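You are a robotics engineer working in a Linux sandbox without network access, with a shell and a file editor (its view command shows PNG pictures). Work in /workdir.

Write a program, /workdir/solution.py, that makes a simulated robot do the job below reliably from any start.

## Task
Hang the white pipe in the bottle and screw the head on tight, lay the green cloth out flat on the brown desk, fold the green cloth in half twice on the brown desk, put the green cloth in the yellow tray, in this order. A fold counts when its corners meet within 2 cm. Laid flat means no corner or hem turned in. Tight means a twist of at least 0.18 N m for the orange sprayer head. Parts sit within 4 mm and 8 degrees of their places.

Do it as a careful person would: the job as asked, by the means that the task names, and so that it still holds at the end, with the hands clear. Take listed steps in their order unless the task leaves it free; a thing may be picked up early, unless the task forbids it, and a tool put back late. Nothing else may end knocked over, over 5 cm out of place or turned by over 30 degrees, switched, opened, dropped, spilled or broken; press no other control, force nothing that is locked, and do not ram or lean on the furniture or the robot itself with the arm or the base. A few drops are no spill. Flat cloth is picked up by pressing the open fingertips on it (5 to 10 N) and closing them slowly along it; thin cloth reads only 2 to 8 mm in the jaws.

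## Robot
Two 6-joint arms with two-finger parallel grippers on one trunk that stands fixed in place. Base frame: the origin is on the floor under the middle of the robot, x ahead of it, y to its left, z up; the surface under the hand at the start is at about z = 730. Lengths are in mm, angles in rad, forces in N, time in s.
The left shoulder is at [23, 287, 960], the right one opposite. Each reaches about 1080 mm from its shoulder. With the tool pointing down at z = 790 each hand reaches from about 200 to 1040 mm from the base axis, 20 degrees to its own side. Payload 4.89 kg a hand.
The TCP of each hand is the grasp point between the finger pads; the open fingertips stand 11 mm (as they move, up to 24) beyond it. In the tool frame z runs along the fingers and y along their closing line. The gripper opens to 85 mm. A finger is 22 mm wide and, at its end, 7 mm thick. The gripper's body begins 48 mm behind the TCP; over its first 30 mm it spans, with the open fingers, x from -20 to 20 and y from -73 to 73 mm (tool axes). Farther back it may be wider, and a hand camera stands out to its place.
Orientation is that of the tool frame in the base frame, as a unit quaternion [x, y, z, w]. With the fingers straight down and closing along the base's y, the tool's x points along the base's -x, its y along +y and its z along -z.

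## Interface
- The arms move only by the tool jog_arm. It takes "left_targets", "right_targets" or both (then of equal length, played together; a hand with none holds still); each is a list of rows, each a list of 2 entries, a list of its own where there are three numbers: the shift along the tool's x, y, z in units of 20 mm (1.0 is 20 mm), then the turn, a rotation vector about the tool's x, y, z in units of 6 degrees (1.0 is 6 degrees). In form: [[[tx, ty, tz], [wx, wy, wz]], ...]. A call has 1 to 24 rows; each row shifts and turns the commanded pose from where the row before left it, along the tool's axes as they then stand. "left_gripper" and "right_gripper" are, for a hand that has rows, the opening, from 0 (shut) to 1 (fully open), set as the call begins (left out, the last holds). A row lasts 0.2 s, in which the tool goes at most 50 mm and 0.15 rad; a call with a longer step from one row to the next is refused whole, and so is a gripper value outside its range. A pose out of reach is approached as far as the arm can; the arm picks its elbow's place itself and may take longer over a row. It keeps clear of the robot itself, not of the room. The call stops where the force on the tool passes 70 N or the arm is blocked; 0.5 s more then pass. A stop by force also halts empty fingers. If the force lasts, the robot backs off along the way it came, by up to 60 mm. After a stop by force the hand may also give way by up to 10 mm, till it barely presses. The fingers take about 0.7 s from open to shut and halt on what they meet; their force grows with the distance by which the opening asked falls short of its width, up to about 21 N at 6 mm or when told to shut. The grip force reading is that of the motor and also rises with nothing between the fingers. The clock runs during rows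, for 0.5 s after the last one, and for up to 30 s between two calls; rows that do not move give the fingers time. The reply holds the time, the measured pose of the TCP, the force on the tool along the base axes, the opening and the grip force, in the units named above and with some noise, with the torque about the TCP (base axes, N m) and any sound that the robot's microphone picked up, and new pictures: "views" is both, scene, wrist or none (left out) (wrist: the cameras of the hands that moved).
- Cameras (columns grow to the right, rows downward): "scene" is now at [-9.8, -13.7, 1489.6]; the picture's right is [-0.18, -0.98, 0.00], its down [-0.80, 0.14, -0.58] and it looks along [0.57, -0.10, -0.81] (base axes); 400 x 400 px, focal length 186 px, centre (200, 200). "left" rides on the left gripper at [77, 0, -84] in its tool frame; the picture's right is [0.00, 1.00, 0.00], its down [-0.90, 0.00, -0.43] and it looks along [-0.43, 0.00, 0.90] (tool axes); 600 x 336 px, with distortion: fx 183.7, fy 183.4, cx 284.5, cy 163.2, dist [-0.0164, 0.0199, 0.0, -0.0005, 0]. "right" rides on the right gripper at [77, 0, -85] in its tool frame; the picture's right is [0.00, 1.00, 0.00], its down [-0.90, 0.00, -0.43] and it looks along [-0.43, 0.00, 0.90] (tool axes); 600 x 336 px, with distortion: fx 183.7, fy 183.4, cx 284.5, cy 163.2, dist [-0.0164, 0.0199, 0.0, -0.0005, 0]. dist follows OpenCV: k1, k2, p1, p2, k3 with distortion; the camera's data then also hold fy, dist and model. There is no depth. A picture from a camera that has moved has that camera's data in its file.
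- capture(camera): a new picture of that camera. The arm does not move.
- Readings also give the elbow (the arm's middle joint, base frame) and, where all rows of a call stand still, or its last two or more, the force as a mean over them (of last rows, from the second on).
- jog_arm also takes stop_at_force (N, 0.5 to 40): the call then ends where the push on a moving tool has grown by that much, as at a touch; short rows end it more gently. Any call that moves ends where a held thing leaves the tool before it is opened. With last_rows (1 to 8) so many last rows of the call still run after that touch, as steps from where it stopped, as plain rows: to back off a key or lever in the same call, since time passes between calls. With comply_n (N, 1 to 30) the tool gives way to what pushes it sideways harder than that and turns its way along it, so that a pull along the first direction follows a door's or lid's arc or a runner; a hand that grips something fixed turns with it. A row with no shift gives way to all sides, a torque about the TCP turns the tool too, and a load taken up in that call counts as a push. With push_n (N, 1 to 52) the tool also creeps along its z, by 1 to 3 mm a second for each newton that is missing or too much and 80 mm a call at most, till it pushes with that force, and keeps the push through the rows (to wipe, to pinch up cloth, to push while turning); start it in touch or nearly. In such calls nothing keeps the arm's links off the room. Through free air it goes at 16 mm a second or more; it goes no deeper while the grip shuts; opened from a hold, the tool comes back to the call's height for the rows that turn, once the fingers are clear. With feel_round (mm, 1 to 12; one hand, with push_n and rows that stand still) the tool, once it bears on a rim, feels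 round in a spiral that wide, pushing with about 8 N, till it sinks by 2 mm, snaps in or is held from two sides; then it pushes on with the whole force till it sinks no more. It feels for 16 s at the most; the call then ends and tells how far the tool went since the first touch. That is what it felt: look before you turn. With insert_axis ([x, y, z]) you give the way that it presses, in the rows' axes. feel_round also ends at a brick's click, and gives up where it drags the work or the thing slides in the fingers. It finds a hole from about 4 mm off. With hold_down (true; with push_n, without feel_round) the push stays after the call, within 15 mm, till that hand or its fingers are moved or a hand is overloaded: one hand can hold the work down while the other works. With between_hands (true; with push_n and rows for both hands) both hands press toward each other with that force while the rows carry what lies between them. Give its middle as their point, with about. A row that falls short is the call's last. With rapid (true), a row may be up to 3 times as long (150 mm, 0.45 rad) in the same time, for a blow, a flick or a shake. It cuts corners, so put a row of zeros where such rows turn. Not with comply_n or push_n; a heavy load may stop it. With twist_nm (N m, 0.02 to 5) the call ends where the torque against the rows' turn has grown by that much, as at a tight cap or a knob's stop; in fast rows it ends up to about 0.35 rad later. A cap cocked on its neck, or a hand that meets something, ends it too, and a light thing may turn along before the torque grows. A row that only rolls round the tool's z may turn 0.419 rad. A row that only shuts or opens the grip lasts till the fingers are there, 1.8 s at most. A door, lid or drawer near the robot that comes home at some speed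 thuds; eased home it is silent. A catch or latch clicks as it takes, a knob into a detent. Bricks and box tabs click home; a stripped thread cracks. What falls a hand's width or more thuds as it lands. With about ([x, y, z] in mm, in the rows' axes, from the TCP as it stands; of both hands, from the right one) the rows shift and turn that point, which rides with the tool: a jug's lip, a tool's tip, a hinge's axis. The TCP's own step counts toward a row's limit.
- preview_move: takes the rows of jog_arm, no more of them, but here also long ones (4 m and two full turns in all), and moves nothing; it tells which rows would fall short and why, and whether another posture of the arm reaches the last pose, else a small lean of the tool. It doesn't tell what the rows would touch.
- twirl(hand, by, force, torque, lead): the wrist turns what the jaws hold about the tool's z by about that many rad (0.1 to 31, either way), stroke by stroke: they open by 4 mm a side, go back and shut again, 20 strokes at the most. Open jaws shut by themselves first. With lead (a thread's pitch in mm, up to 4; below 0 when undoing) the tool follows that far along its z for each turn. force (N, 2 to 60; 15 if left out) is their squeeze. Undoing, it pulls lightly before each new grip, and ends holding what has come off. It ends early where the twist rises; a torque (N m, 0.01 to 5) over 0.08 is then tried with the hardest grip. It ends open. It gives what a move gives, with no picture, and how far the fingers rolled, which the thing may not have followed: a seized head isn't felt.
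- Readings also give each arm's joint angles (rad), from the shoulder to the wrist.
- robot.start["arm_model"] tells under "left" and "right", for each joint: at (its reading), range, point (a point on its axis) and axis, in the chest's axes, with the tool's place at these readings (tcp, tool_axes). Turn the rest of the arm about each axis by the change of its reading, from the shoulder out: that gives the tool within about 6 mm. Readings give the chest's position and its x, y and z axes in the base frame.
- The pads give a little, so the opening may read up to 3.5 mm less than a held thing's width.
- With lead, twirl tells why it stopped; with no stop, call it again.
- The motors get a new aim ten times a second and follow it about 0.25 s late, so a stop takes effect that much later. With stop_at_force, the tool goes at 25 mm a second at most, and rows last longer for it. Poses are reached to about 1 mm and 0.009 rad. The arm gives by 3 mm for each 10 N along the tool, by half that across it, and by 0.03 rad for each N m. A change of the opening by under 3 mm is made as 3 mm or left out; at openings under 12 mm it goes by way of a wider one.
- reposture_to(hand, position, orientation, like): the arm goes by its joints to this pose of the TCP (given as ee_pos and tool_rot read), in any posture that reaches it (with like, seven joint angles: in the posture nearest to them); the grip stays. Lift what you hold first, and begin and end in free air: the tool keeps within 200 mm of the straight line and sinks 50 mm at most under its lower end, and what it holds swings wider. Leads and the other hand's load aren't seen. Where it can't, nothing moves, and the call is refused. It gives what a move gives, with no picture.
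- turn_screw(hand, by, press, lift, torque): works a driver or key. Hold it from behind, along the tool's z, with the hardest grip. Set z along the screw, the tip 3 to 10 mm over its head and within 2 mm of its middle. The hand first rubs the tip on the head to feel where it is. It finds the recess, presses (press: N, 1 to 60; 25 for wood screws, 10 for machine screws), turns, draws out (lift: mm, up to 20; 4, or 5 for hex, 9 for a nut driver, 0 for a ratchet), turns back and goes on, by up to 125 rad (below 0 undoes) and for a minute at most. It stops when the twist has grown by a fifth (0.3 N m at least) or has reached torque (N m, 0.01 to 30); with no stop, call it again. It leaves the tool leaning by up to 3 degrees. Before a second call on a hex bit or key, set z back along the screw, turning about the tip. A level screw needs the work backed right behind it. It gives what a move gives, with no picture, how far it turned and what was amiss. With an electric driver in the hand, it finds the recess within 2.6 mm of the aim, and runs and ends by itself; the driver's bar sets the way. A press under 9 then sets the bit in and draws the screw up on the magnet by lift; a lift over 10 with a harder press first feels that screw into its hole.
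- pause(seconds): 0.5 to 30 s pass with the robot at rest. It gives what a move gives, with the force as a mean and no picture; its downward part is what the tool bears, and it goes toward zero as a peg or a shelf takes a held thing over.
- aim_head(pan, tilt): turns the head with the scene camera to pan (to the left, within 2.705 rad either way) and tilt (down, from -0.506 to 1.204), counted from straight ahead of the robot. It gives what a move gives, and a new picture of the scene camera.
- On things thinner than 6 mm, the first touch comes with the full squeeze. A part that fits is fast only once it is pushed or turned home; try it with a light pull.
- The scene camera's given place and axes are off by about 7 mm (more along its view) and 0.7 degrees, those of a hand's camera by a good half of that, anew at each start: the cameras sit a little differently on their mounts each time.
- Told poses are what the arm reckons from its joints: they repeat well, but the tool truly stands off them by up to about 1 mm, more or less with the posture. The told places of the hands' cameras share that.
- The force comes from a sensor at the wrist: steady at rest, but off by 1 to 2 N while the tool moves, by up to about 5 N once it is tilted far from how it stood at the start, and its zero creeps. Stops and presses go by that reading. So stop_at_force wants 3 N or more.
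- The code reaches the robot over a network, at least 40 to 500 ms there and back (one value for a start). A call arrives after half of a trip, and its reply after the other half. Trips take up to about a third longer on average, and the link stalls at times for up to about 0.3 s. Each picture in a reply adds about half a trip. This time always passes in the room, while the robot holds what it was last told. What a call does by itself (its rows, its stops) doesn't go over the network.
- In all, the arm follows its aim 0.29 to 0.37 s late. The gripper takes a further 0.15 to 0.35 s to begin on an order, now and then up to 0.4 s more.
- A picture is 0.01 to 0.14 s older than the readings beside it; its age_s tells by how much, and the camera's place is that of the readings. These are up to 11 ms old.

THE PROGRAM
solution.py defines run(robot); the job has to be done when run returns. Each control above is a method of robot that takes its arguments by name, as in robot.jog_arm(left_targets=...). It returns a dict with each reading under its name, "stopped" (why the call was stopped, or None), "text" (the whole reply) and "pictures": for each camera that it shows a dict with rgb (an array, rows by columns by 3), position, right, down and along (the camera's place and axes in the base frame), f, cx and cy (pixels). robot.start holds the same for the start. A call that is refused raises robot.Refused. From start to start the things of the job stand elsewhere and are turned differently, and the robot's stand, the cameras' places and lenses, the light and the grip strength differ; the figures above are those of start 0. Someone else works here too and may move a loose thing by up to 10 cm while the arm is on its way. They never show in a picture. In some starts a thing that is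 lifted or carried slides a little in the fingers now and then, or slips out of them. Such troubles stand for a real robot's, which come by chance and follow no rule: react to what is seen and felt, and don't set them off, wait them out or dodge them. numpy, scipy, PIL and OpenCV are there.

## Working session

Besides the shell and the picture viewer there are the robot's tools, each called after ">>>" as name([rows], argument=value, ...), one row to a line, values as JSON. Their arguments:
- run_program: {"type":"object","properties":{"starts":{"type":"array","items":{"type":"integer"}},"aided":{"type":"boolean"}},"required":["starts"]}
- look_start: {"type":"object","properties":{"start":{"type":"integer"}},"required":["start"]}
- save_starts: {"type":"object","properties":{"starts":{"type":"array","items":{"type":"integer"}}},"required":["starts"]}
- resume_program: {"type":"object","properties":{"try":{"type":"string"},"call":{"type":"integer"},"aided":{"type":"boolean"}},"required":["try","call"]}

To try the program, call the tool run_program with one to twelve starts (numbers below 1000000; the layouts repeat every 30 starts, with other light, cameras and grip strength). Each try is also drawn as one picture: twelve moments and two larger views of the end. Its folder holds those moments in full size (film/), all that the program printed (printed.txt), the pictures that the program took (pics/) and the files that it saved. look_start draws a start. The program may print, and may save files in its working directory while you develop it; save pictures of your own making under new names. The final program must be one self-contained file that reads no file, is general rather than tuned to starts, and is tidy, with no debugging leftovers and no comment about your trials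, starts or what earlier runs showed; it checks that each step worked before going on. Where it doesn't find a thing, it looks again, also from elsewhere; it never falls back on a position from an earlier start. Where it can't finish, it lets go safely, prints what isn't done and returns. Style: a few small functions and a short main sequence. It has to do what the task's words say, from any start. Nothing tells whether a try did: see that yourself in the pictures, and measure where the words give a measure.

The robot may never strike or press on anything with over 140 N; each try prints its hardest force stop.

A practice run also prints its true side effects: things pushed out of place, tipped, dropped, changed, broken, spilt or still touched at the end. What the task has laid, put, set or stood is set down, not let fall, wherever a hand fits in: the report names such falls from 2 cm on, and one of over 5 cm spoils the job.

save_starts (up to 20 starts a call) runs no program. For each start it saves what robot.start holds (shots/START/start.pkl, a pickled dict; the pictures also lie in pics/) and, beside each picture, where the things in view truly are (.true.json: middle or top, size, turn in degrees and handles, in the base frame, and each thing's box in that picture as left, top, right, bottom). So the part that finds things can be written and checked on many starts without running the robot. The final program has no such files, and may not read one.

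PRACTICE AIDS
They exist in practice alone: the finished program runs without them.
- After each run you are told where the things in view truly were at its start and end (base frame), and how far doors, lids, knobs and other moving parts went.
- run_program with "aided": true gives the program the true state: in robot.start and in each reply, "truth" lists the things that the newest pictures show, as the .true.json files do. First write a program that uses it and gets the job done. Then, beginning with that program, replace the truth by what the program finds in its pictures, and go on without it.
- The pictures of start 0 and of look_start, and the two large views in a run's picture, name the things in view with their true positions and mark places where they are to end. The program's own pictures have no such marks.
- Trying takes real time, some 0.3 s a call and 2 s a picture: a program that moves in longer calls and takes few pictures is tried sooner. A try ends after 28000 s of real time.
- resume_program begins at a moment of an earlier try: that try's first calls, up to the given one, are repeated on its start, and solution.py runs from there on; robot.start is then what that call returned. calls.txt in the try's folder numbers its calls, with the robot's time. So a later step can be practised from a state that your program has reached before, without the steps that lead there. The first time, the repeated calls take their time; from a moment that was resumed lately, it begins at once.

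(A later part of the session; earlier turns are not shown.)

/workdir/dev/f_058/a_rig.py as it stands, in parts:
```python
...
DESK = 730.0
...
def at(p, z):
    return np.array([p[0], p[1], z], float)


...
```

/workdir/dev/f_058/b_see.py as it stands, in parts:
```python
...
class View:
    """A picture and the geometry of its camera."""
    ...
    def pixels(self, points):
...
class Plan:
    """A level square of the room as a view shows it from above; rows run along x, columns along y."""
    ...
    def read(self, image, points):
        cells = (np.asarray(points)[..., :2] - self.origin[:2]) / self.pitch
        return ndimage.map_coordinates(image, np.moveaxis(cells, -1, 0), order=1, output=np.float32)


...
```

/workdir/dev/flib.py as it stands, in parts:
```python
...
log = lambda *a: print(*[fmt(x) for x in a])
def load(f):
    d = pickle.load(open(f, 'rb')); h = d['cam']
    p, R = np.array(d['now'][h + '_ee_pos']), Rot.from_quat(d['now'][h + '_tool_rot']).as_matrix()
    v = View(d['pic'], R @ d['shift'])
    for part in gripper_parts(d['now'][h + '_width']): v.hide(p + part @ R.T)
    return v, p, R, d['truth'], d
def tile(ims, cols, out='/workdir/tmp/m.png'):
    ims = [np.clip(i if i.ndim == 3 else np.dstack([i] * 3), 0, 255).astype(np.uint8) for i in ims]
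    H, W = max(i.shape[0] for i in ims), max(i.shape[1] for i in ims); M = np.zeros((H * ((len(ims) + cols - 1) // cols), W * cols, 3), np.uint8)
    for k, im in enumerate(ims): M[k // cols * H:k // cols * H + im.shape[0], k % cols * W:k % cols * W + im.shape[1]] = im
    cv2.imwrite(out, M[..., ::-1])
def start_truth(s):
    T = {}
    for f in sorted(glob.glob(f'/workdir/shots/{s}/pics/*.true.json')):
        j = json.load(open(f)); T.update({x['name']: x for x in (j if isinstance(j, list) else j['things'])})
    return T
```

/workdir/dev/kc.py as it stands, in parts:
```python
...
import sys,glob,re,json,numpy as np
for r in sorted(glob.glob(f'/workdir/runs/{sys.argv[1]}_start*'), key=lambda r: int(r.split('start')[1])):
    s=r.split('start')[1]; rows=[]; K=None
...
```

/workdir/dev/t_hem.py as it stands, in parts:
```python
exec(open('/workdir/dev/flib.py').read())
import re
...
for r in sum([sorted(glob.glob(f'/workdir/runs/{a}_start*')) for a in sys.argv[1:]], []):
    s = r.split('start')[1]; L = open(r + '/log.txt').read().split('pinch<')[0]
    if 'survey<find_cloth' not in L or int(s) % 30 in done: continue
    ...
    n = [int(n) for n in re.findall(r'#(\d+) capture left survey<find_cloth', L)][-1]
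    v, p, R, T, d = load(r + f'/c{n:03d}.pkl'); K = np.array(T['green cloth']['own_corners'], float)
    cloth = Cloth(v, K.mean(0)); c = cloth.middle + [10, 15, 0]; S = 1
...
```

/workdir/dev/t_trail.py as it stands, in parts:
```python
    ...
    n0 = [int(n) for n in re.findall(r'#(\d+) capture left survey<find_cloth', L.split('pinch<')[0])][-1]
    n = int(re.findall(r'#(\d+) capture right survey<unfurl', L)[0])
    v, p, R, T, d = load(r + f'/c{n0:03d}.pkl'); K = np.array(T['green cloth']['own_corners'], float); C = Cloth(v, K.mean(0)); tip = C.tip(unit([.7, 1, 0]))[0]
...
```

>>> run_program(starts=[280,282,284,285,288,298,281,272,273,276,278,294], aided=true)

```text
start 280: the program ran to its end; ended at 640 s after 257 calls; force stops 0; side effects: none; picture: runs/063_start280/film.png
truly, at the start (base frame, mm): small bottle middle [440.0, -398.0, 809.0], turned 150.0 degrees; suction pipe middle [590.0, -422.0, 741.0], turned 150.0 degrees; orange sprayer head middle [504.0, -319.0, 764.0], turned 150.0 degrees; green cloth middle [635.0, 299.0, 753.0], its own corners [[689.0, 287.0, 731.0], [678.0, 206.0, 761.0], [588.0, 329.0, 731.0], [693.0, 385.0, 735.0]], 25% lying open; brown desk top [663.0, 5.0, 730.0], turned -90.0 degrees; round tray top [537.0, -391.0, 734.0], turned 150.0 degrees; yellow tray middle [537.0, -391.0, 756.0], turned 150.0 degrees
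truly, at the end (base frame, mm): small bottle middle [464.0, -280.0, 809.0], turned 150.0 degrees; suction pipe middle [613.0, -303.0, 741.0], turned 150.0 degrees; orange sprayer head middle [527.0, -201.0, 764.0], turned 150.0 degrees; green cloth middle [517.0, 381.0, 735.0], its own corners [[457.0, 301.0, 734.0], [453.0, 308.0, 739.0], [452.0, 307.0, 731.0], [450.0, 313.0, 736.0]], 26% lying open; brown desk top [663.0, 5.0, 730.0], turned -90.0 degrees; round tray top [560.0, -272.0, 734.0], turned 150.0 degrees; yellow tray middle [560.0, -272.0, 756.0], turned 150.0 degrees

start 282: the program ran to its end; ended at 696 s after 287 calls; force stops 0; side effects: none; picture: runs/063_start282/film.png
truly, at the start (base frame, mm): small bottle middle [555.0, -285.0, 809.0], turned 81.0 degrees; suction pipe middle [586.0, -433.0, 741.0], turned 81.0 degrees; orange sprayer head middle [651.0, -317.0, 764.0], turned 81.0 degrees; green cloth middle [639.0, 293.0, 754.0], its own corners [[671.0, 287.0, 731.0], [677.0, 211.0, 742.0], [621.0, 201.0, 736.0], [672.0, 389.0, 736.0]], 20% lying open; brown desk top [713.0, -45.0, 730.0], turned -90.0 degrees; round tray top [597.0, -373.0, 734.0], turned 81.0 degrees; yellow tray middle [597.0, -373.0, 756.0], turned 81.0 degrees
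truly, at the end (base frame, mm): small bottle middle [512.0, -182.0, 809.0], turned 80.0 degrees; suction pipe middle [542.0, -331.0, 741.0], turned 80.0 degrees; orange sprayer head middle [608.0, -214.0, 764.0], turned 80.0 degrees; green cloth middle [564.0, 339.0, 734.0], its own corners [[501.0, 263.0, 739.0], [497.0, 279.0, 737.0], [500.0, 261.0, 731.0], [498.0, 268.0, 732.0]], 27% lying open; brown desk top [713.0, -45.0, 730.0], turned -90.0 degrees; round tray top [553.0, -270.0, 734.0], turned 80.0 degrees; yellow tray middle [553.0, -270.0, 756.0], turned 80.0 degrees

start 284: the program ran to its end; ended at 409 s after 169 calls; force stops 0; side effects: none; picture: runs/063_start284/film.png
truly, at the start (base frame, mm): small bottle middle [813.0, -188.0, 809.0], turned 10.0 degrees; suction pipe middle [682.0, -265.0, 741.0], turned 10.0 degrees; orange sprayer head middle [814.0, -289.0, 764.0], turned 10.0 degrees; green cloth middle [648.0, 342.0, 751.0], its own corners [[664.0, 322.0, 731.0], [677.0, 253.0, 740.0], [669.0, 350.0, 776.0], [697.0, 434.0, 731.0]], 23% lying open; brown desk top [713.0, 5.0, 730.0], turned -90.0 degrees; round tray top [743.0, -255.0, 734.0], turned 10.0 degrees
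truly, at the end (base frame, mm): small bottle middle [557.0, -203.0, 809.0], turned 10.0 degrees; suction pipe middle [427.0, -281.0, 741.0], turned 10.0 degrees; orange sprayer head middle [559.0, -304.0, 764.0], turned 10.0 degrees; green cloth middle [516.0, 386.0, 734.0], its own corners [[451.0, 308.0, 737.0], [454.0, 312.0, 731.0], [453.0, 315.0, 740.0], [455.0, 312.0, 740.0]], 27% lying open; brown desk top [713.0, 5.0, 730.0], turned -90.0 degrees; round tray top [488.0, -271.0, 734.0], turned 10.0 degrees; yellow tray middle [488.0, -271.0, 756.0], turned 10.0 degrees

start 285: the program ran to its end; ended at 335 s after 144 calls; force stops 0; side effects: none; picture: runs/063_start285/film.png
truly, at the start (base frame, mm): small bottle middle [771.0, -363.0, 809.0], turned -34.0 degrees; suction pipe middle [623.0, -328.0, 741.0], turned -34.0 degrees; orange sprayer head middle [702.0, -437.0, 764.0], turned -34.0 degrees; green cloth middle [657.0, 350.0, 756.0], its own corners [[699.0, 347.0, 740.0], [696.0, 268.0, 737.0], [587.0, 325.0, 821.0], [729.0, 422.0, 732.0]], 20% lying open; brown desk top [713.0, 5.0, 730.0], turned -90.0 degrees; round tray top [674.0, -364.0, 734.0], turned -34.0 degrees; yellow tray middle [674.0, -364.0, 756.0], turned -34.0 degrees
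truly, at the end (base frame, mm): small bottle middle [582.0, -273.0, 809.0], turned -34.0 degrees; suction pipe middle [430.0, -234.0, 741.0], turned -32.0 degrees; orange sprayer head middle [513.0, -347.0, 764.0], turned -35.0 degrees; green cloth middle [515.0, 387.0, 735.0], its own corners [[449.0, 309.0, 732.0], [456.0, 311.0, 731.0], [454.0, 313.0, 736.0], [454.0, 311.0, 734.0]], 27% lying open; brown desk top [713.0, 5.0, 730.0], turned -90.0 degrees; round tray top [485.0, -273.0, 734.0], turned -35.0 degrees; yellow tray middle [485.0, -273.0, 756.0], turned -35.0 degrees

start 288: the program ran to its end; ended at 423 s after 162 calls; force stops 0; side effects: none; picture: runs/063_start288/film.png
truly, at the start (base frame, mm): small bottle middle [649.0, -154.0, 809.0], turned 137.0 degrees; suction pipe middle [789.0, -211.0, 741.0], turned 137.0 degrees; orange sprayer head middle [728.0, -91.0, 764.0], turned 137.0 degrees; green cloth middle [617.0, 285.0, 753.0], its own corners [[675.0, 263.0, 750.0], [654.0, 193.0, 740.0], [569.0, 248.0, 731.0], [677.0, 356.0, 744.0]], 19% lying open; brown desk top [713.0, 5.0, 730.0], turned -90.0 degrees; round tray top [745.0, -168.0, 734.0], turned 137.0 degrees; yellow tray middle [745.0, -168.0, 756.0], turned 137.0 degrees
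truly, at the end (base frame, mm): small bottle middle [464.0, -258.0, 809.0], turned 137.0 degrees; suction pipe middle [604.0, -315.0, 741.0], turned 137.0 degrees; orange sprayer head middle [543.0, -195.0, 764.0], turned 137.0 degrees; green cloth middle [515.0, 386.0, 734.0], its own corners [[450.0, 315.0, 743.0], [452.0, 313.0, 742.0], [449.0, 309.0, 732.0], [452.0, 315.0, 731.0]], 27% lying open; brown desk top [713.0, 5.0, 730.0], turned -90.0 degrees; round tray top [560.0, -272.0, 734.0], turned 137.0 degrees; yellow tray middle [560.0, -272.0, 756.0], turned 137.0 degrees

start 298: the program ran to its end; ended at 428 s after 193 calls; force stops 0; side effects: none; picture: runs/063_start298/film.png
truly, at the start (base frame, mm): small bottle middle [531.0, -231.0, 809.0], turned 96.0 degrees; suction pipe middle [600.0, -366.0, 741.0], turned 96.0 degrees; orange sprayer head middle [632.0, -236.0, 764.0], turned 96.0 degrees; green cloth middle [624.0, 182.0, 755.0], its own corners [[667.0, 183.0, 735.0], [684.0, 106.0, 739.0], [577.0, 127.0, 801.0], [651.0, 281.0, 740.0]], 20% lying open; brown desk top [713.0, -95.0, 730.0], turned -90.0 degrees; round tray top [595.0, -305.0, 734.0], turned 96.0 degrees; yellow tray middle [595.0, -305.0, 756.0], turned 96.0 degrees
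truly, at the end (base frame, mm): small bottle middle [498.0, -200.0, 809.0], turned 97.0 degrees; suction pipe middle [568.0, -335.0, 741.0], turned 97.0 degrees; orange sprayer head middle [599.0, -204.0, 764.0], turned 97.0 degrees; green cloth middle [566.0, 289.0, 734.0], its own corners [[502.0, 219.0, 741.0], [504.0, 215.0, 734.0], [500.0, 212.0, 732.0], [503.0, 213.0, 731.0]], 27% lying open; brown desk top [713.0, -95.0, 730.0], turned -90.0 degrees; round tray top [562.0, -274.0, 734.0], turned 97.0 degrees; yellow tray middle [562.0, -274.0, 756.0], turned 97.0 degrees

start 281: the program ran to its end; ended at 708 s after 287 calls; force stops 0; side effects: none; picture: runs/063_start281/film.png
truly, at the start (base frame, mm): small bottle middle [690.0, -290.0, 809.0], turned -34.0 degrees; suction pipe middle [542.0, -256.0, 741.0], turned -34.0 degrees; orange sprayer head middle [622.0, -364.0, 764.0], turned -34.0 degrees; green cloth middle [595.0, 271.0, 751.0], its own corners [[631.0, 279.0, 733.0], [664.0, 188.0, 757.0], [587.0, 191.0, 731.0], [611.0, 375.0, 732.0]], 21% lying open; brown desk top [663.0, 5.0, 730.0], turned -90.0 degrees; round tray top [593.0, -291.0, 734.0], turned -34.0 degrees; yellow tray middle [593.0, -291.0, 756.0], turned -34.0 degrees
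truly, at the end (base frame, mm): small bottle middle [580.0, -273.0, 809.0], turned -34.0 degrees; suction pipe middle [426.0, -234.0, 741.0], turned -21.0 degrees; orange sprayer head middle [512.0, -348.0, 764.0], turned -34.0 degrees; green cloth middle [688.0, 176.0, 739.0], its own corners [[715.0, 383.0, 733.0], [679.0, 203.0, 731.0], [667.0, -21.0, 736.0], [699.0, 150.0, 731.0]], 35% lying open; brown desk top [663.0, 5.0, 730.0], turned -90.0 degrees; round tray top [483.0, -274.0, 734.0], turned -34.0 degrees; yellow tray middle [483.0, -274.0, 756.0], turned -34.0 degrees

start 272: the program ran to its end; ended at 373 s after 153 calls; force stops 0; side effects: none; picture: runs/063_start272/film.png
truly, at the start (base frame, mm): small bottle middle [401.0, -266.0, 809.0], turned 163.0 degrees; suction pipe middle [552.0, -256.0, 741.0], turned 163.0 degrees; orange sprayer head middle [446.0, -175.0, 764.0], turned 163.0 degrees; green cloth middle [540.0, 185.0, 749.0], its own corners [[590.0, 203.0, 732.0], [637.0, 119.0, 758.0], [498.0, 191.0, 731.0], [552.0, 293.0, 738.0]], 27% lying open; brown desk top [613.0, -45.0, 730.0], turned -90.0 degrees; round tray top [494.0, -237.0, 734.0], turned 163.0 degrees; yellow tray middle [494.0, -237.0, 756.0], turned 163.0 degrees
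truly, at the end (base frame, mm): small bottle middle [466.0, -301.0, 809.0], turned 161.0 degrees; suction pipe middle [618.0, -293.0, 741.0], turned 162.0 degrees; orange sprayer head middle [512.0, -210.0, 764.0], turned 162.0 degrees; green cloth middle [573.0, 418.0, 733.0], its own corners [[555.0, 250.0, 737.0], [505.0, 266.0, 731.0], [506.0, 578.0, 722.0], [501.0, 558.0, 734.0]], 50% lying open; brown desk top [613.0, -45.0, 730.0], turned -90.0 degrees; round tray top [560.0, -273.0, 734.0], turned 162.0 degrees; yellow tray middle [560.0, -273.0, 756.0], turned 162.0 degrees

start 273: the program ran to its end; ended at 488 s after 210 calls; force stops 0; side effects: none; picture: runs/063_start273/film.png
truly, at the start (base frame, mm): small bottle middle [558.0, -317.0, 809.0], turned 136.0 degrees; suction pipe middle [698.0, -376.0, 741.0], turned 136.0 degrees; orange sprayer head middle [638.0, -255.0, 764.0], turned 136.0 degrees; green cloth middle [583.0, 212.0, 752.0], its own corners [[627.0, 195.0, 731.0], [616.0, 111.0, 741.0], [529.0, 259.0, 733.0], [650.0, 283.0, 731.0]], 23% lying open; brown desk top [663.0, -95.0, 730.0], turned -90.0 degrees; round tray top [654.0, -333.0, 734.0], turned 136.0 degrees; yellow tray middle [654.0, -333.0, 756.0], turned 136.0 degrees
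truly, at the end (base frame, mm): small bottle middle [467.0, -260.0, 809.0], turned 137.0 degrees; suction pipe middle [607.0, -317.0, 741.0], turned 137.0 degrees; orange sprayer head middle [547.0, -198.0, 764.0], turned 137.0 degrees; green cloth middle [567.0, 285.0, 734.0], its own corners [[502.0, 208.0, 731.0], [500.0, 210.0, 735.0], [506.0, 206.0, 735.0], [508.0, 216.0, 740.0]], 27% lying open; brown desk top [663.0, -95.0, 730.0], turned -90.0 degrees; round tray top [563.0, -275.0, 734.0], turned 137.0 degrees; yellow tray middle [563.0, -275.0, 756.0], turned 137.0 degrees

start 276: the program ran to its end; ended at 281 s after 130 calls; force stops 0; side effects: none; picture: runs/063_start276/film.png
truly, at the start (base frame, mm): small bottle middle [437.0, -352.0, 809.0], turned -162.0 degrees; suction pipe middle [555.0, -257.0, 741.0], turned -162.0 degrees; orange sprayer head middle [421.0, -253.0, 764.0], turned -162.0 degrees; green cloth middle [584.0, 294.0, 752.0], its own corners [[612.0, 296.0, 731.0], [642.0, 221.0, 745.0], [592.0, 204.0, 731.0], [602.0, 397.0, 731.0]], 20% lying open; brown desk top [613.0, -45.0, 730.0], turned -90.0 degrees; round tray top [496.0, -275.0, 734.0], turned -162.0 degrees; yellow tray middle [496.0, -275.0, 756.0], turned -162.0 degrees
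truly, at the end (base frame, mm): small bottle middle [500.0, -350.0, 809.0], turned -162.0 degrees; suction pipe middle [619.0, -255.0, 741.0], turned -162.0 degrees; orange sprayer head middle [484.0, -250.0, 764.0], turned -162.0 degrees; green cloth middle [726.0, 157.0, 740.0], its own corners [[848.0, 152.0, 737.0], [730.0, 48.0, 740.0], [837.0, 137.0, 732.0], [753.0, 291.0, 731.0]], 39% lying open; brown desk top [613.0, -45.0, 730.0], turned -90.0 degrees; round tray top [560.0, -273.0, 734.0], turned -162.0 degrees; yellow tray middle [560.0, -273.0, 756.0], turned -162.0 degrees

start 278: the program ran to its end; ended at 278 s after 128 calls; force stops 0; side effects: none; picture: runs/063_start278/film.png
truly, at the start (base frame, mm): small bottle middle [666.0, -435.0, 809.0], turned -93.0 degrees; suction pipe middle [619.0, -291.0, 741.0], turned -93.0 degrees; orange sprayer head middle [567.0, -415.0, 764.0], turned -93.0 degrees; green cloth middle [707.0, 222.0, 753.0], its own corners [[738.0, 221.0, 731.0], [760.0, 142.0, 742.0], [658.0, 181.0, 755.0], [739.0, 330.0, 732.0]], 21% lying open; brown desk top [713.0, -45.0, 730.0], turned -90.0 degrees; round tray top [615.0, -352.0, 734.0], turned -93.0 degrees; yellow tray middle [615.0, -352.0, 756.0], turned -93.0 degrees
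truly, at the end (base frame, mm): small bottle middle [536.0, -355.0, 809.0], turned -93.0 degrees; suction pipe middle [489.0, -211.0, 741.0], turned -93.0 degrees; orange sprayer head middle [437.0, -334.0, 764.0], turned -93.0 degrees; green cloth middle [568.0, 338.0, 734.0], its own corners [[502.0, 262.0, 732.0], [505.0, 263.0, 731.0], [507.0, 265.0, 737.0], [507.0, 263.0, 735.0]], 27% lying open; brown desk top [713.0, -45.0, 730.0], turned -90.0 degrees; round tray top [485.0, -272.0, 734.0], turned -93.0 degrees; yellow tray middle [485.0, -272.0, 756.0], turned -93.0 degrees

start 294: the program ran to its end; ended at 470 s after 184 calls; force stops 0; side effects: none; picture: runs/063_start294/film.png
truly, at the start (base frame, mm): small bottle middle [522.0, -429.0, 809.0], turned 164.0 degrees; suction pipe middle [673.0, -415.0, 741.0], turned 164.0 degrees; orange sprayer head middle [564.0, -337.0, 764.0], turned 164.0 degrees; green cloth middle [652.0, 204.0, 752.0], its own corners [[683.0, 202.0, 751.0], [711.0, 114.0, 745.0], [642.0, 115.0, 731.0], [665.0, 306.0, 732.0]], 20% lying open; brown desk top [663.0, -45.0, 730.0], turned -90.0 degrees; round tray top [614.0, -397.0, 734.0], turned 164.0 degrees; yellow tray middle [614.0, -397.0, 756.0], turned 164.0 degrees
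truly, at the end (base frame, mm): small bottle middle [472.0, -306.0, 809.0], turned 165.0 degrees; suction pipe middle [622.0, -291.0, 741.0], turned 165.0 degrees; orange sprayer head middle [513.0, -213.0, 764.0], turned 165.0 degrees; green cloth middle [566.0, 334.0, 734.0], its own corners [[502.0, 259.0, 740.0], [505.0, 264.0, 740.0], [503.0, 260.0, 731.0], [500.0, 261.0, 732.0]], 27% lying open; brown desk top [663.0, -45.0, 730.0], turned -90.0 degrees; round tray top [563.0, -274.0, 734.0], turned 165.0 degrees; yellow tray middle [563.0, -274.0, 756.0], turned 165.0 degrees
```

```bash
cd /workdir/dev; python3 hist.py 063 | cut -c1-500; python3 s.py 063 c | sed 's/ s [-0-9/ ]*> [-0-9/ ]*//g; s/sides [0-9 ]*true [0-9]* [0-9]* [0-9]* [0-9]*/D/g' | cut -c1-1100
```

```text
272 l3(51):2.8 r1(38):3.1 S r0(59):2.0 S r1(58):3.1 S l2(25):3.1 r1(24):1.1 S {g15 d410/397 z1,16,1,2} FOLD S

273 l3(77):3.7 r1(16):0.0 r1(28):3.7 S l2(45):4.8 l2(59):3.2 r1(18):8.7 S l3(23):0.0 l3(27):2.3 r0(30):2.3 S {g18 d411/396 z1,13,14,1} {g8 d414/408 z1,12,13,2} FOLD S

276 l0(41):4.0 l0(15):4.0 l3(26):2.8 r1(25):2.4 S

278 l3(61):2.4 r1(18):2.4 S r0(25):2.7 S {g25 d403/384 z5,14,1,5} {g11 d410/404 z8,13,1,7} FOLD S

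280 l3(63):2.3 r1(63):5.9 S r2(28):2.7 S r2(11):10.1 S l3(19):3.9 l3(64):10.9 l3(15):4.3 l3(16):5.1 l1(22):2.3 r3(29):3.9 S r2(24):2.7 S {g15 d413/406 z6,1,7,11} FOLD S

281 l0(51):2.0 r0(23):2.8 S l2(26):2.8 r0(97):2.8 S r3(19):1.2 S l0(26):2.4 r2(46):4.4 S r3(23):3.2 S l0(85):4.0 r2(62):4.8 S l0(52):4.4 l0(60):6.4 l0(74):3.6 r2(62):3.6 S r1(61):4.4 S r2(69):2.8 S

282 l3(69):2.9 r2(92):12.2 S l3(75):4.0 l3(90):4.0 l1(19):2.5 r3(19):2.9 S r0(23):3.2 S l3(23):2.5 r1(49):4.3 S r2(27):10.8 S l1(66):2.9 r2(27):9.4 S l0(24):2.9 r3(18):3.2 S {g17 d415/387 z1,1,8,1} {g12 d419/404 z1,1,8,1} FOLD S

284 l3(14):2.8 r1(61):2.4 S r1(24):2.0 S r0(24):2.8 S l2(25):2.4 r1(33):2.8 S {g19 d408/400 z5,1,1,1} {g14 d415/408 z5,2,1,1} FOLD S

285 l2(55):2.5 r0(45):11.2 S r0(20):2.0 S l2(26):2.5 r1(26):3.5 S {g18 d415/403 z7,6,1,2} {g9 d418/413 z6,6,1,2} FOLD S

288 l3(45):9.7 l3(45):2.8 r1(21):2.8 S r0(35):3.7 S l1(23):2.8 r0(35):2.8 S {g19 d399/391 z1,1,1,1} {g14 d414/404 z10,1,1,1} FOLD S

294 l3(56):3.7 r0(6):11.6 S r0(25):2.4 S l1(24):2.4 r3(25):3.7 S r3(61):2.4 S r2(23):4.1 S {g12 d408/398 z1,1,18,1} {g12 d414/410 z1,1,10,1} FOLD S

298 l3(51):2.3 r1(22):2.9 S r1(31):3.6 S l0(23):2.9 r2(54):2.3 S r3(24):2.3 S {g23 d413/389 z1,9,1,1} l1(20):2.3 r2(23):2.9 S {g14 d398/397 z1,10,2,11} {g13 d414/402 z1,11,1,11} FOLD S

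272: 18 unclean sideways p2.8 B0 p3.1 S286 hk0/8 hem p2.0 S284 B1 p3.1 S239 [195x302 g86 a49] o54 [195x302 g86 a49] o54 p3.1 p1.1 S280 [270x303 g36 a83] o89 [275x304 g15 a91] o97 fits 82 76 85 83 D 398 410 z 2 1 1 16 fits 82 78 86 82 D 400 413 z 2 1 1 16 t332 |#137 p2.8,2.8 S273 F0 21/52 F1 23/52 [136x322 g24] over16 21/-8 1/4 TROUBLE the first fold came out uneven#153 t373
273: 18 unclean p3.7 hem hem B1 p0.0 B1 p3.7 S246 [116x323 g78 a28] o28 [116x323 g78 a28] o28 unclean p4.8 [166x266 g54 a39] o41 recentre p3.2 p8.7 S280 [262x296 g83 a69] o72 [262x296 g83 a69] o72 p0.0 [263x298 g68 a72] o76 p2.3 p2.3 S270 [271x307 g18 a91] o96 [273x307 g8 a93] o100 fits 84 73 76 80 D 414 408 z 13 2 12 1 fits 85 80 80 81 D 416 411 z 10 2 12 1 t418 |#179 p2.8,2.3 S282 F0 11/12 F1 12/18 [137x309 g6] over16 23/6 16/-10 err -6,-1 -4,-2w2.3 bite13 arc max20 2/-5/1 0/-5/11 3/3/7 -6/6/15 t29 F2 max16 1/-3/1 0/-4/6 4/3/4 -5/5/13 t18 P max13 2/-1/1 0/-4/5 4/2/5 -6/3/10 t17 [140x134 g13] 85:6/3 82:136/1 K0/10 t487
276: 18 unclean p4.0 hem hem hem hem [131x225 g53 a24] o28 recentre unclean p4.0 [174x225 g63 a29] o32 recentre p2.8 p2.4 S242 HIT#130 TROUBLE an arm ran into something#130 t280
278: 24 unclean p2.4 B1 p2.4 S324 B1 p2.7 S260 [268x307 g25 a88] o94 [275x307 g11 a92] o98 fits 54 83 66 80 D 404 410 z 7 1 8 13 fits 76 82 75 85 D 412 413 z 10 1 2 7 t208 |#97 p2.4,2.4 S282 F0 7/9 F1 8/18 [140x312 g9] over20 18/-8 18/10 err -3,-2 1,0w2.4 bite14 arc max28 2/-5/8 2/-2/1 -5/3/28 1/3/10 t32 F2 max9 1/-3/4 0/0/1 -1/1/10 0/1/7 t15 P max7 1/-3/2 0/0/1 -1/1/7 0/1/5 t15 [139x128 g7] 87:4/-1 81:134/-3 K6/-3 t277
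280: 18 unclean p2.3 hem p5.9 S212 B0 REACH#55 MEET#55 p2.7 SLIP#61 S286 B0 p10.1 S180 [277x187 g91 a36] o41 [277x187 g91 a36] o41 unclean p3.9 [139x234 g72 a22] o28 unclean p10.9 [89x257 g47 a19] o28 unclean p4.3 [106x255 g45 a19] o24 unclean p5.1 [167x226 g56 a32] o34 clean p2.3 B1 p3.9 S324 B1 p2.7 S279 [263x308 g17 a87] o92 [272x310 g15 a92] o99 fits 84 72 76 73 D 413 406 z 6 1 11 7 fits 84 78 83 80 D 417 412 z 5 1 9 5 t564 |#226 p2.7,2.7 S282 F0 10/15 F1 4/15 [136x316 g16] over18 21/-2 18/-4 err 5,-4 1,-1w2.7 bite16 arc max34 8/5/15 -8/4/32 3/-4/1 -3/-6/10 t35 F2 max15 6/4/4 0/0/11 0/-1/1 -6/-3/7 t26 P max14 6/4/4 0/0/9 0/-1/1 -5/-3/6 t26 [140x132 g10] 84:-4/-1 80:127/-4 K0/0 t639
281: 18 unclean sideways p2.0 hem B1 p2.8 S254 [212x294 g97 a52] o56 [212x294 g97 a52] o56 clean p2.8 B1 p2.8 S324 B0 p1.2 REACH#95 S209 [264x258 g88 a56] o57 [264x258 g88 a56] o57 clean p2.4 hk1/3 hem p4.4 S347 B1 p3.2 S230 [234x246 g146 a36] o41 [234x246 g146 a36] o41 unclean sideways p4.0 hem p4.8 S221 [138x357 g95 a30] o33 unclean sideways p4.4 [135x345 g92 a26] o30 unclean sideways p6.4 [153x341 g100 a33] o40 unclean sideways p3.6 hem p3.6 S280 hem p4.4 S280 hem hk0/13 hem p2.8 S273 TROUBLE time#287 t708
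282: 18 unclean p2.9 B1 p12.2 S272 [126x339 g60 a35] o40 [126x339 g60 a35] o40 unclean p4.0 [127x298 g48 a30] o32 recentre unclean p4.0 [125x275 g51 a28] o30 recentre clean p2.5 hem p2.9 S318 B0 p3.2 S219 [273x236 g82 a52] o56 [273x236 g82 a52] o56 clean p2.5 hem p4.3 S331 B0 p10.8 S221 [282x203 g85 a45] o48 [282x203 g85 a45] o48 unclean p2.9 B1 p9.4 S249 [251x308 g45 a76] o81 [251x308 g45 a76] o81 p2.9 p3.2 S280 [272x312 g17 a91] o96 [274x312 g12 a93] o100 fits 75 84 74 83 D 419 404 z 1 1 1 8 fits 79 84 80 84 D 420 409 z 1 1 1 7 t625 |#256 p2.9,2.9 S282 F0 5/9 F1 4/8 [140x314 g12] over18 18/-10 14/-10 err 4,1 3,0w2.5 bite18 arc max23 5/3/13 -13/1/9 8/-1/1 0/-2/2 t31 F2 max20 4/1/9 -12/0/6 7/0/1 0/-1/2 t21 P max19 4/2/9 -11/-2/7 6/1/1 0/-1/2 t17 [138x136 g13] 79:137/-4 75:-1/-9 K1/-2 t696
284: 28 unclean sideways p2.8 hem p2.4 S285 B1 p2.0 S324 B1 p2.8 S253 [263x305 g37 a81] o86 [263x305 g37 a81] o86 p2.4 p2.8 S280 [274x308 g19 a89] o95 [276x310 g14 a92] o97 fits 79 77 81 75 D 408 415 z 1 1 5 2 fits 82 79 82 80 D 410 419 z 1 1 4 2 t331 |#138 p3.2,2.8 S282 F0 5/8 F1 6/7 [138x311 g14] over16 18/-10 16/-4 err 0,-6 -3,1w2.4 bite15 arc max23 5/-3/7 1/0/1 -5/1/23 -1/3/17 t33 F2 max12 3/-2/7 0/0/1 -3/0/13 0/2/12 t31 P max9 3/-2/7 0/0/1 -3/0/10 0/1/10 t31 [140x128 g7] 87:5/-1 80:135/-3 K8/0 t408
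285: 18 unclean p2.5 hem p11.2 S235 B1 p2.0 S273 [265x311 g58 a78] o84 [265x311 g58 a78] o84 p2.5 p3.5 S280 [273x311 g18 a92] o98 [275x312 g9 a95] o100 fits 87 78 86 69 D 413 418 z 2 1 6 6 fits 87 83 87 78 D 415 420 z 2 1 6 3 t257 |#113 p3.2,2.5 S282 F0 2/8 F1 6/8 [137x311 g12] over16 19/-9 19/-3 err 2,-4 -5,-1w2.5 bite14 arc max20 3/-5/10 0/1/4 -5/0/24 0/3/10 t37 F2 max7 1/-4/3 0/2/1 -2/1/6 0/1/4 t32 P max7 2/-4/2 0/2/1 -2/0/6 0/0/4 t32 [142x127 g8] 87:5/1 81:135/1 K8/2 t334
288: 18 unclean p9.7 [162x319 g66 a45] o49 unclean p2.8 B1 p2.8 S324 B1 p3.7 S247 [268x293 g43 a80] o85 [268x293 g43 a80] o85 p2.8 p2.8 S242 [300x274 g19 a89] o95 [311x273 g14 a92] o99 fits 66 79 86 84 D 404 414 z 1 10 1 1 fits 73 85 86 84 D 410 419 z 1 4 1 1 t337 |#131 p2.3,2.3 S282 F0 6/6 F1 6/13 [138x314 g11] over14 14/-13 17/0 err 1,-1 -2,0w2.3 bite13 arc max28 -6/-1/27 0/6/11 6/-3/2 0/0/1 t31 F2 max18 -2/0/19 0/2/14 4/-2/3 -1/0/1 t20 P max12 -1/0/13 0/1/12 4/-1/2 -2/1/1 t15 [138x129 g7] 87:5/-1 83:135/0 K9/0 t422
294: 18 unclean sideways p3.7 B0 p11.6 S262 B1 REACH#55 MEET#55 p2.4 REACH#61 MEET#61 S223 [256x220 g86 a42] o45 [256x220 g86 a42] o45 clean p2.4 hk0/11 hem p3.7 S314 hk1/14 hem p2.4 S328 B1 p4.1 S280 [269x307 g12 a91] o96 [275x307 g12 a93] o99 fits 86 76 80 72 D 414 410 z 1 1 1 10 fits 87 80 84 75 D 416 414 z 1 1 1 6 t391 |#153 p2.4,2.7 S282 F0 3/8 F1 2/7 [138x314 g12] over16 17/-8 18/-8 err 1,-3 0,-4w2.4 bite13 arc max19 0/0/18 -3/6/16 1/-2/1 0/-4/1 t35 F2 max12 2/0/13 -3/3/12 1/0/1 0/-2/1 t18 P max10 2/0/10 -3/2/10 0/0/1 0/-2/2 t17 [140x128 g12] 88:5/0 79:134/-1 K9/1 t469
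298: 21 unclean sideways p2.3 B1 p2.9 S315 B1 p3.6 S257 [175x291 g61 a45] o50 [175x291 g61 a45] o50 clean p2.9 hk1/8 hem p2.3 S341 B1 p2.3 S280 [265x315 g29 a87] o92 [272x316 g23 a91] o98 p2.3 p2.9 S280 [268x313 g14 a91] o97 [276x310 g13 a93] o99 fits 49 79 79 76 D 402 414 z 11 1 1 11 fits 77 80 83 79 D 410 415 z 8 1 1 9 t360 |#162 p2.9,2.9 S282 F0 4/9 F1 4/17 [140x312 g8] over20 17/-13 20/4 err 1,1 1,0w2.3 bite17 arc max33 -10/1/31 0/4/10 5/-5/2 4/0/1 t34 F2 max11 -3/0/11 0/3/5 2/-4/2 1/0/1 t19 P max11 -4/0/11 0/1/4 2/-2/2 1/0/1 t14 [137x127 g7] 88:3/-5 82:133/-5 K7/-2 t428
```

```bash
cd /workdir/dev; cat > t_fh.py <<'E'
exec(open('/workdir/dev/flib.py').read())
import re
ims = []
for r in sorted(glob.glob(f'/workdir/runs/{sys.argv[1]}_start*')):
    s = r.split('start')[1]; L = open(r + '/log.txt').read()
    ns = [int(re.findall(r'#(\d+) capture left survey<first_hold', L)[0])] + [int(n) for n in re.findall(r'#(\d+) capture right survey<unfurl', L)[:1]]
    spot = json.loads(re.findall(r'touch_down<pinch<first_hold \{.stop_at_force.: 4\} l (\[.*?\])', L)[0])
    for j, n in enumerate(ns):
        v, p, R, T, d = load(r + f'/c{n:03d}.pkl'); K = np.array(T['green cloth']['own_corners'], float)
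        c = at(spot, DESK) - [20, 40, 0] if j == 0 else np.array([510, 250, DESK]); H = 115 if j == 0 else 230; S = 115 / H
        P = Plan(v, c, H, DESK + 2, 1 / S); im = P.rgb[::-1, ::-1]; im = np.ascontiguousarray(np.clip(im * 125 / np.median(im), 0, 255).astype(np.uint8))
        px = lambda q: (int(S * (H - (q[1] - c[1]))), int(S * (H - (q[0] - c[0]))))
        for i, k in enumerate(K): cv2.circle(im, px(k), 2, (255, 0, 0), -1); cv2.putText(im, '%d z%d' % (i, k[2] - DESK), px(k), 0, .35, (255, 255, 0))
        if j == 0: cv2.circle(im, px(spot), 8, (0, 0, 255), 1)
        cv2.putText(im, '%s L%d %s' % (s, int(s) % 30, 'side' if 'sideways' in L else ''), (2, 12), 0, .45, (255, 255, 255)); ims.append(im)
tile(ims, 6)
E
python3 t_fh.py 063; grep -B3 -A3 "its limit\|blocked" /workdir/runs/063_start276/log.txt | cut -c1-420
```

```text
#127 t275 park<find_cloth<find_cloth  r [400.2, -140.5, 1099.6] F[0, 0, 0] Tz-0.03 w50.0 g0
#128 t278 survey<find_cloth<find_cloth {'left_gripper': 1.0} l [589.1, 169.1, 1071.8] F[0, 0, 0] Tz0.00 w85.2 g0
#129 capture left survey<find_cloth<find_cloth
#130 t281 survey<find_cloth<find_cloth {'left_gripper': 1.0} l [773.1, 160.0, 1077.3] F[-9, 2, -2] Tz0.04 w85.2 g0 the left wrist leant on something, up to 171 N hardest press of base, trunk or arm so far: 74 N stopped in row 6 (left hand): the arm was blocked; the commanded pose is now the measured one
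! TROUBLE an arm ran into something
! t280
```

View /workdir/tmp/m.png

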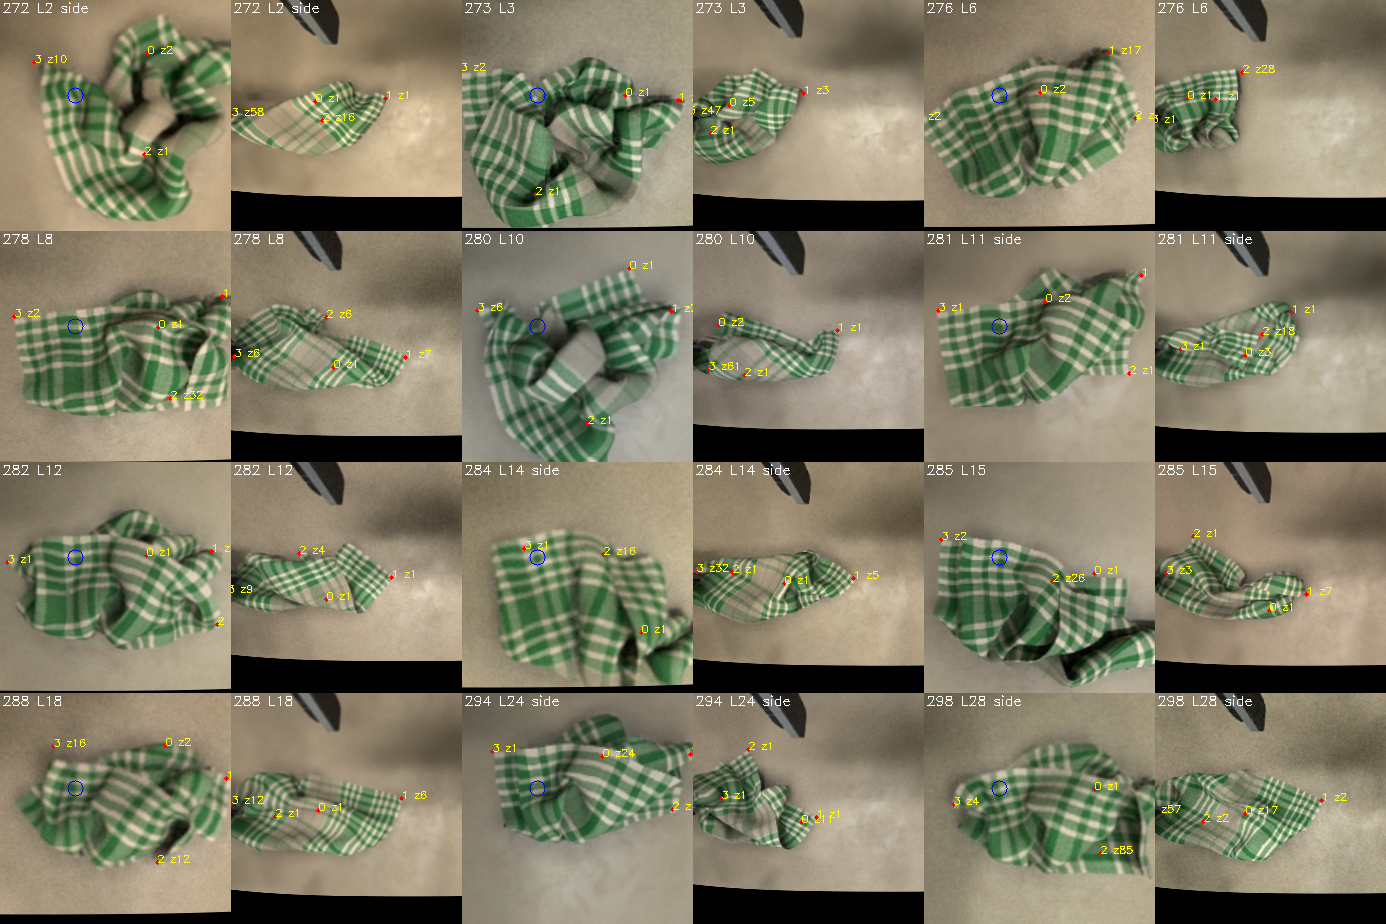

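View /workdir/runs/063_start276/film.png

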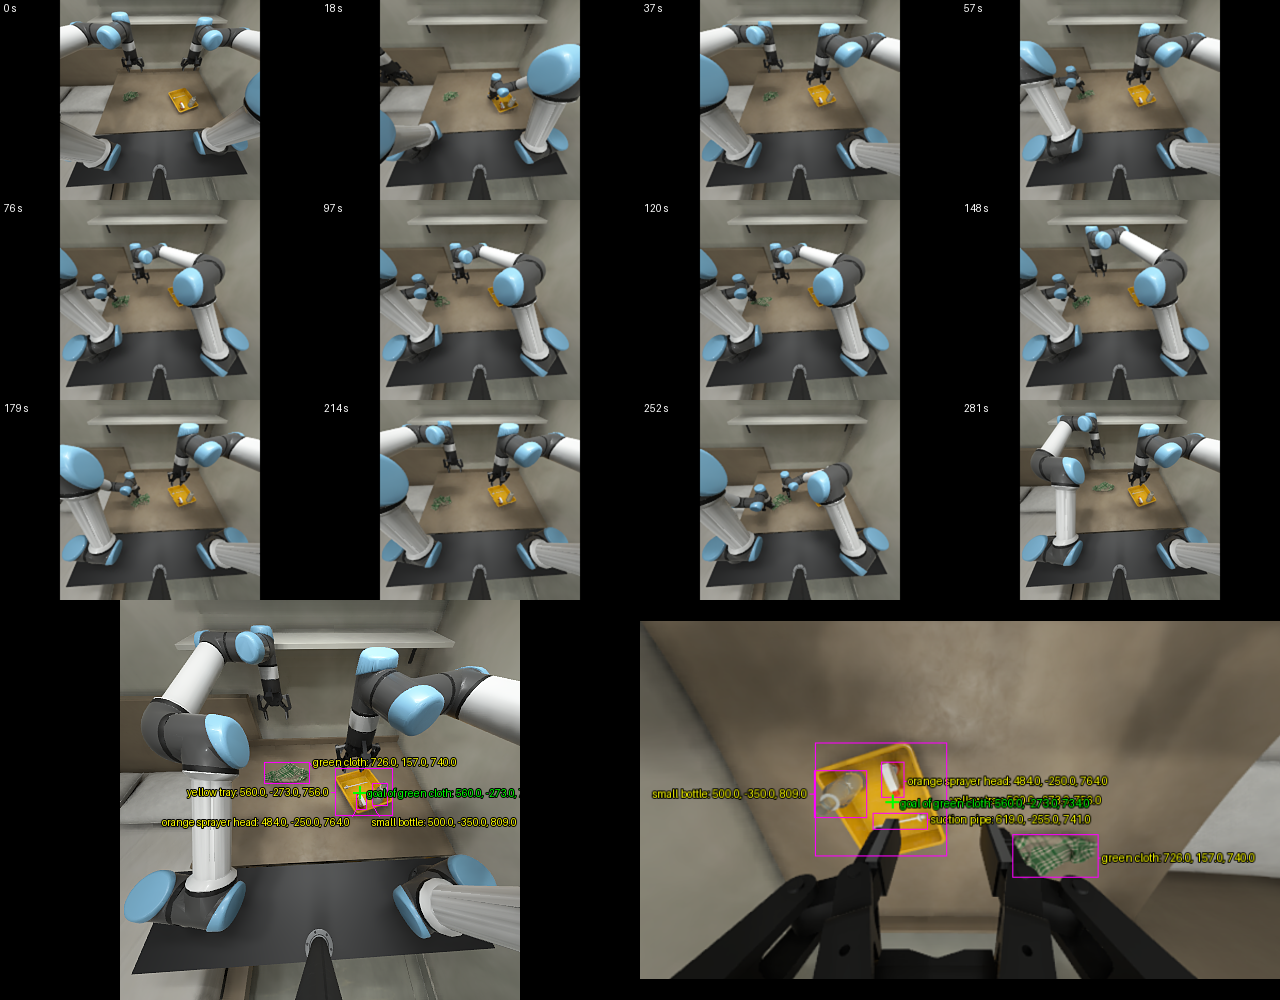

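```bash
cd /workdir/dev; grep -h "leant" /workdir/runs/*/log.txt | cut -c1-260 | head; cat /workdir/runs/063_start276/printed.txt | head; python3 - <<'E'
exec(open('/workdir/dev/flib.py').read())
for s in range(30):
    T = start_truth(s); d = T.get('brown desk'); print(s, d and (d['top'], d.get('size')), [round(v) for v in T['green cloth']['centre']], [k for k in T if k not in ('brown desk','green cloth','small bottle','suction pipe','orange sprayer head','yellow tray','round tray')])
E
```

```text
#4 t8 look_from  r [556.7, -393.6, 983.3] F[1, -1, 0] Tz0.02 w85.2 g0 the right forearm leant on something, up to 52 N hardest press of base, trunk or arm so far: 52 N stopped in row 9 (right hand): the arm was blocked (forearm on something outside); the comma
#8 t12 fly<slide {'right_gripper': 0.52} r [578.9, -516.2, 931.3] F[0, 0, 1] Tz-0.02 w43.9 g0 the right forearm leant on something, up to 33 N stopped in row 10 (right hand): the arm was blocked; the commanded pose is now the measured one
#9 t13 fly<slide  r [579.2, -515.7, 904.3] F[0, 0, 0] Tz-0.02 w43.9 g0 the right forearm leant on something, up to 30 N stopped in row 3 (right hand): the arm was blocked; the commanded pose is now the measured one
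#10 t19 slide {'stop_at_force': 5} r [579.3, -517.1, 790.6] F[0, 0, 1] Tz-0.01 w43.9 g0 the right forearm leant on something, up to 22 N
#11 t21 grip<slide {'right_gripper': 0.0} r [579.6, -515.3, 790.2] F[-1, -1, 1] Tz-0.02 w13.9 g41 the right forearm leant on something, up to 26 N
#12 t25 slide  r [469.4, -392.5, 790.1] F[1, -1, 4] Tz-0.20 w13.9 g41 the right forearm leant on something, up to 26 N
#130 t281 survey<find_cloth<find_cloth {'left_gripper': 1.0} l [773.1, 160.0, 1077.3] F[-9, 2, -2] Tz0.04 w85.2 g0 the left wrist leant on something, up to 171 N hardest press of base, trunk or arm so far: 74 N stopped in row 6 (left hand): the arm was blocked
0 ([613.0, -95.0, 730.0], [1180.0, 826.0]) [594, 196, 753] []
1 ([713.0, -145.0, 730.0], [1180.0, 826.0]) [634, 144, 752] []
2 ([613.0, -45.0, 730.0], [1180.0, 826.0]) [540, 185, 749] []
3 ([663.0, -95.0, 730.0], [1180.0, 826.0]) [583, 212, 752] []
4 ([713.0, 5.0, 730.0], [1180.0, 826.0]) [713, 280, 752] []
5 ([713.0, -145.0, 730.0], [1180.0, 826.0]) [691, 148, 754] []
6 ([613.0, -45.0, 730.0], [1180.0, 826.0]) [584, 294, 752] []
7 ([663.0, -45.0, 730.0], [1180.0, 826.0]) [571, 212, 749] []
8 ([713.0, -45.0, 730.0], [1180.0, 826.0]) [707, 222, 753] []
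9 ([613.0, -45.0, 730.0], [1180.0, 826.0]) [602, 219, 749] []
10 ([663.0, 5.0, 730.0], [1180.0, 826.0]) [635, 299, 753] []
11 ([663.0, 5.0, 730.0], [1180.0, 826.0]) [595, 271, 751] []
12 ([713.0, -45.0, 730.0], [1180.0, 826.0]) [639, 293, 754] []
13 ([613.0, -145.0, 730.0], [1180.0, 826.0]) [632, 118, 747] []
14 ([713.0, 5.0, 730.0], [1180.0, 826.0]) [648, 342, 751] []
15 ([713.0, 5.0, 730.0], [1180.0, 826.0]) [657, 351, 756] []
16 ([663.0, -95.0, 730.0], [1180.0, 826.0]) [589, 209, 751] []
17 ([663.0, -95.0, 730.0], [1180.0, 826.0]) [645, 240, 753] []
18 ([713.0, 5.0, 730.0], [1180.0, 826.0]) [617, 284, 753] []
19 ([713.0, -145.0, 730.0], [1180.0, 826.0]) [713, 117, 752] []
20 ([713.0, -45.0, 730.0], [1180.0, 826.0]) [683, 246, 750] []
21 ([713.0, -45.0, 730.0], [1180.0, 826.0]) [615, 275, 753] []
22 ([613.0, -45.0, 730.0], [1180.0, 826.0]) [502, 239, 752] []
23 ([663.0, 5.0, 730.0], [1180.0, 826.0]) [662, 330, 754] []
24 ([663.0, -45.0, 730.0], [1180.0, 826.0]) [652, 204, 752] []
25 ([663.0, -95.0, 730.0], [1180.0, 826.0]) [691, 235, 750] []
26 ([613.0, -45.0, 730.0], [1180.0, 826.0]) [582, 201, 751] []
27 ([663.0, -145.0, 730.0], [1180.0, 826.0]) [584, 170, 751] []
28 ([713.0, -95.0, 730.0], [1180.0, 826.0]) [624, 182, 755] []
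29 ([613.0, 5.0, 730.0], [1180.0, 826.0]) [563, 337, 750] []
```

```bash
cd /workdir/dev; python3 - <<'E'
exec(open('/workdir/dev/flib.py').read())
ims=[]
for s in (6, 0):
    d = pickle.load(open(f'/workdir/shots/{s}/start.pkl','rb')); v = View(d['pictures']['scene'])
    im = cv2.resize(v.rgb, None, fx=1.7, fy=1.7, interpolation=cv2.INTER_CUBIC)
    for z, col in ((1300,(255,0,0)), (1400,(0,255,0))):
        for x in (850, 1030):
            for y in range(-600, 600, 40): cv2.circle(im, tuple((v.pixels([x,y,z])*1.7).astype(int)), 1, col, -1)
    for y in range(-600, 600, 40): cv2.circle(im, tuple((v.pixels([1026,y,730])*1.7).astype(int)), 1, (0,0,255), -1)
    ims.append(im)
tile(ims, 2)
E
```

```text
(no output)
```

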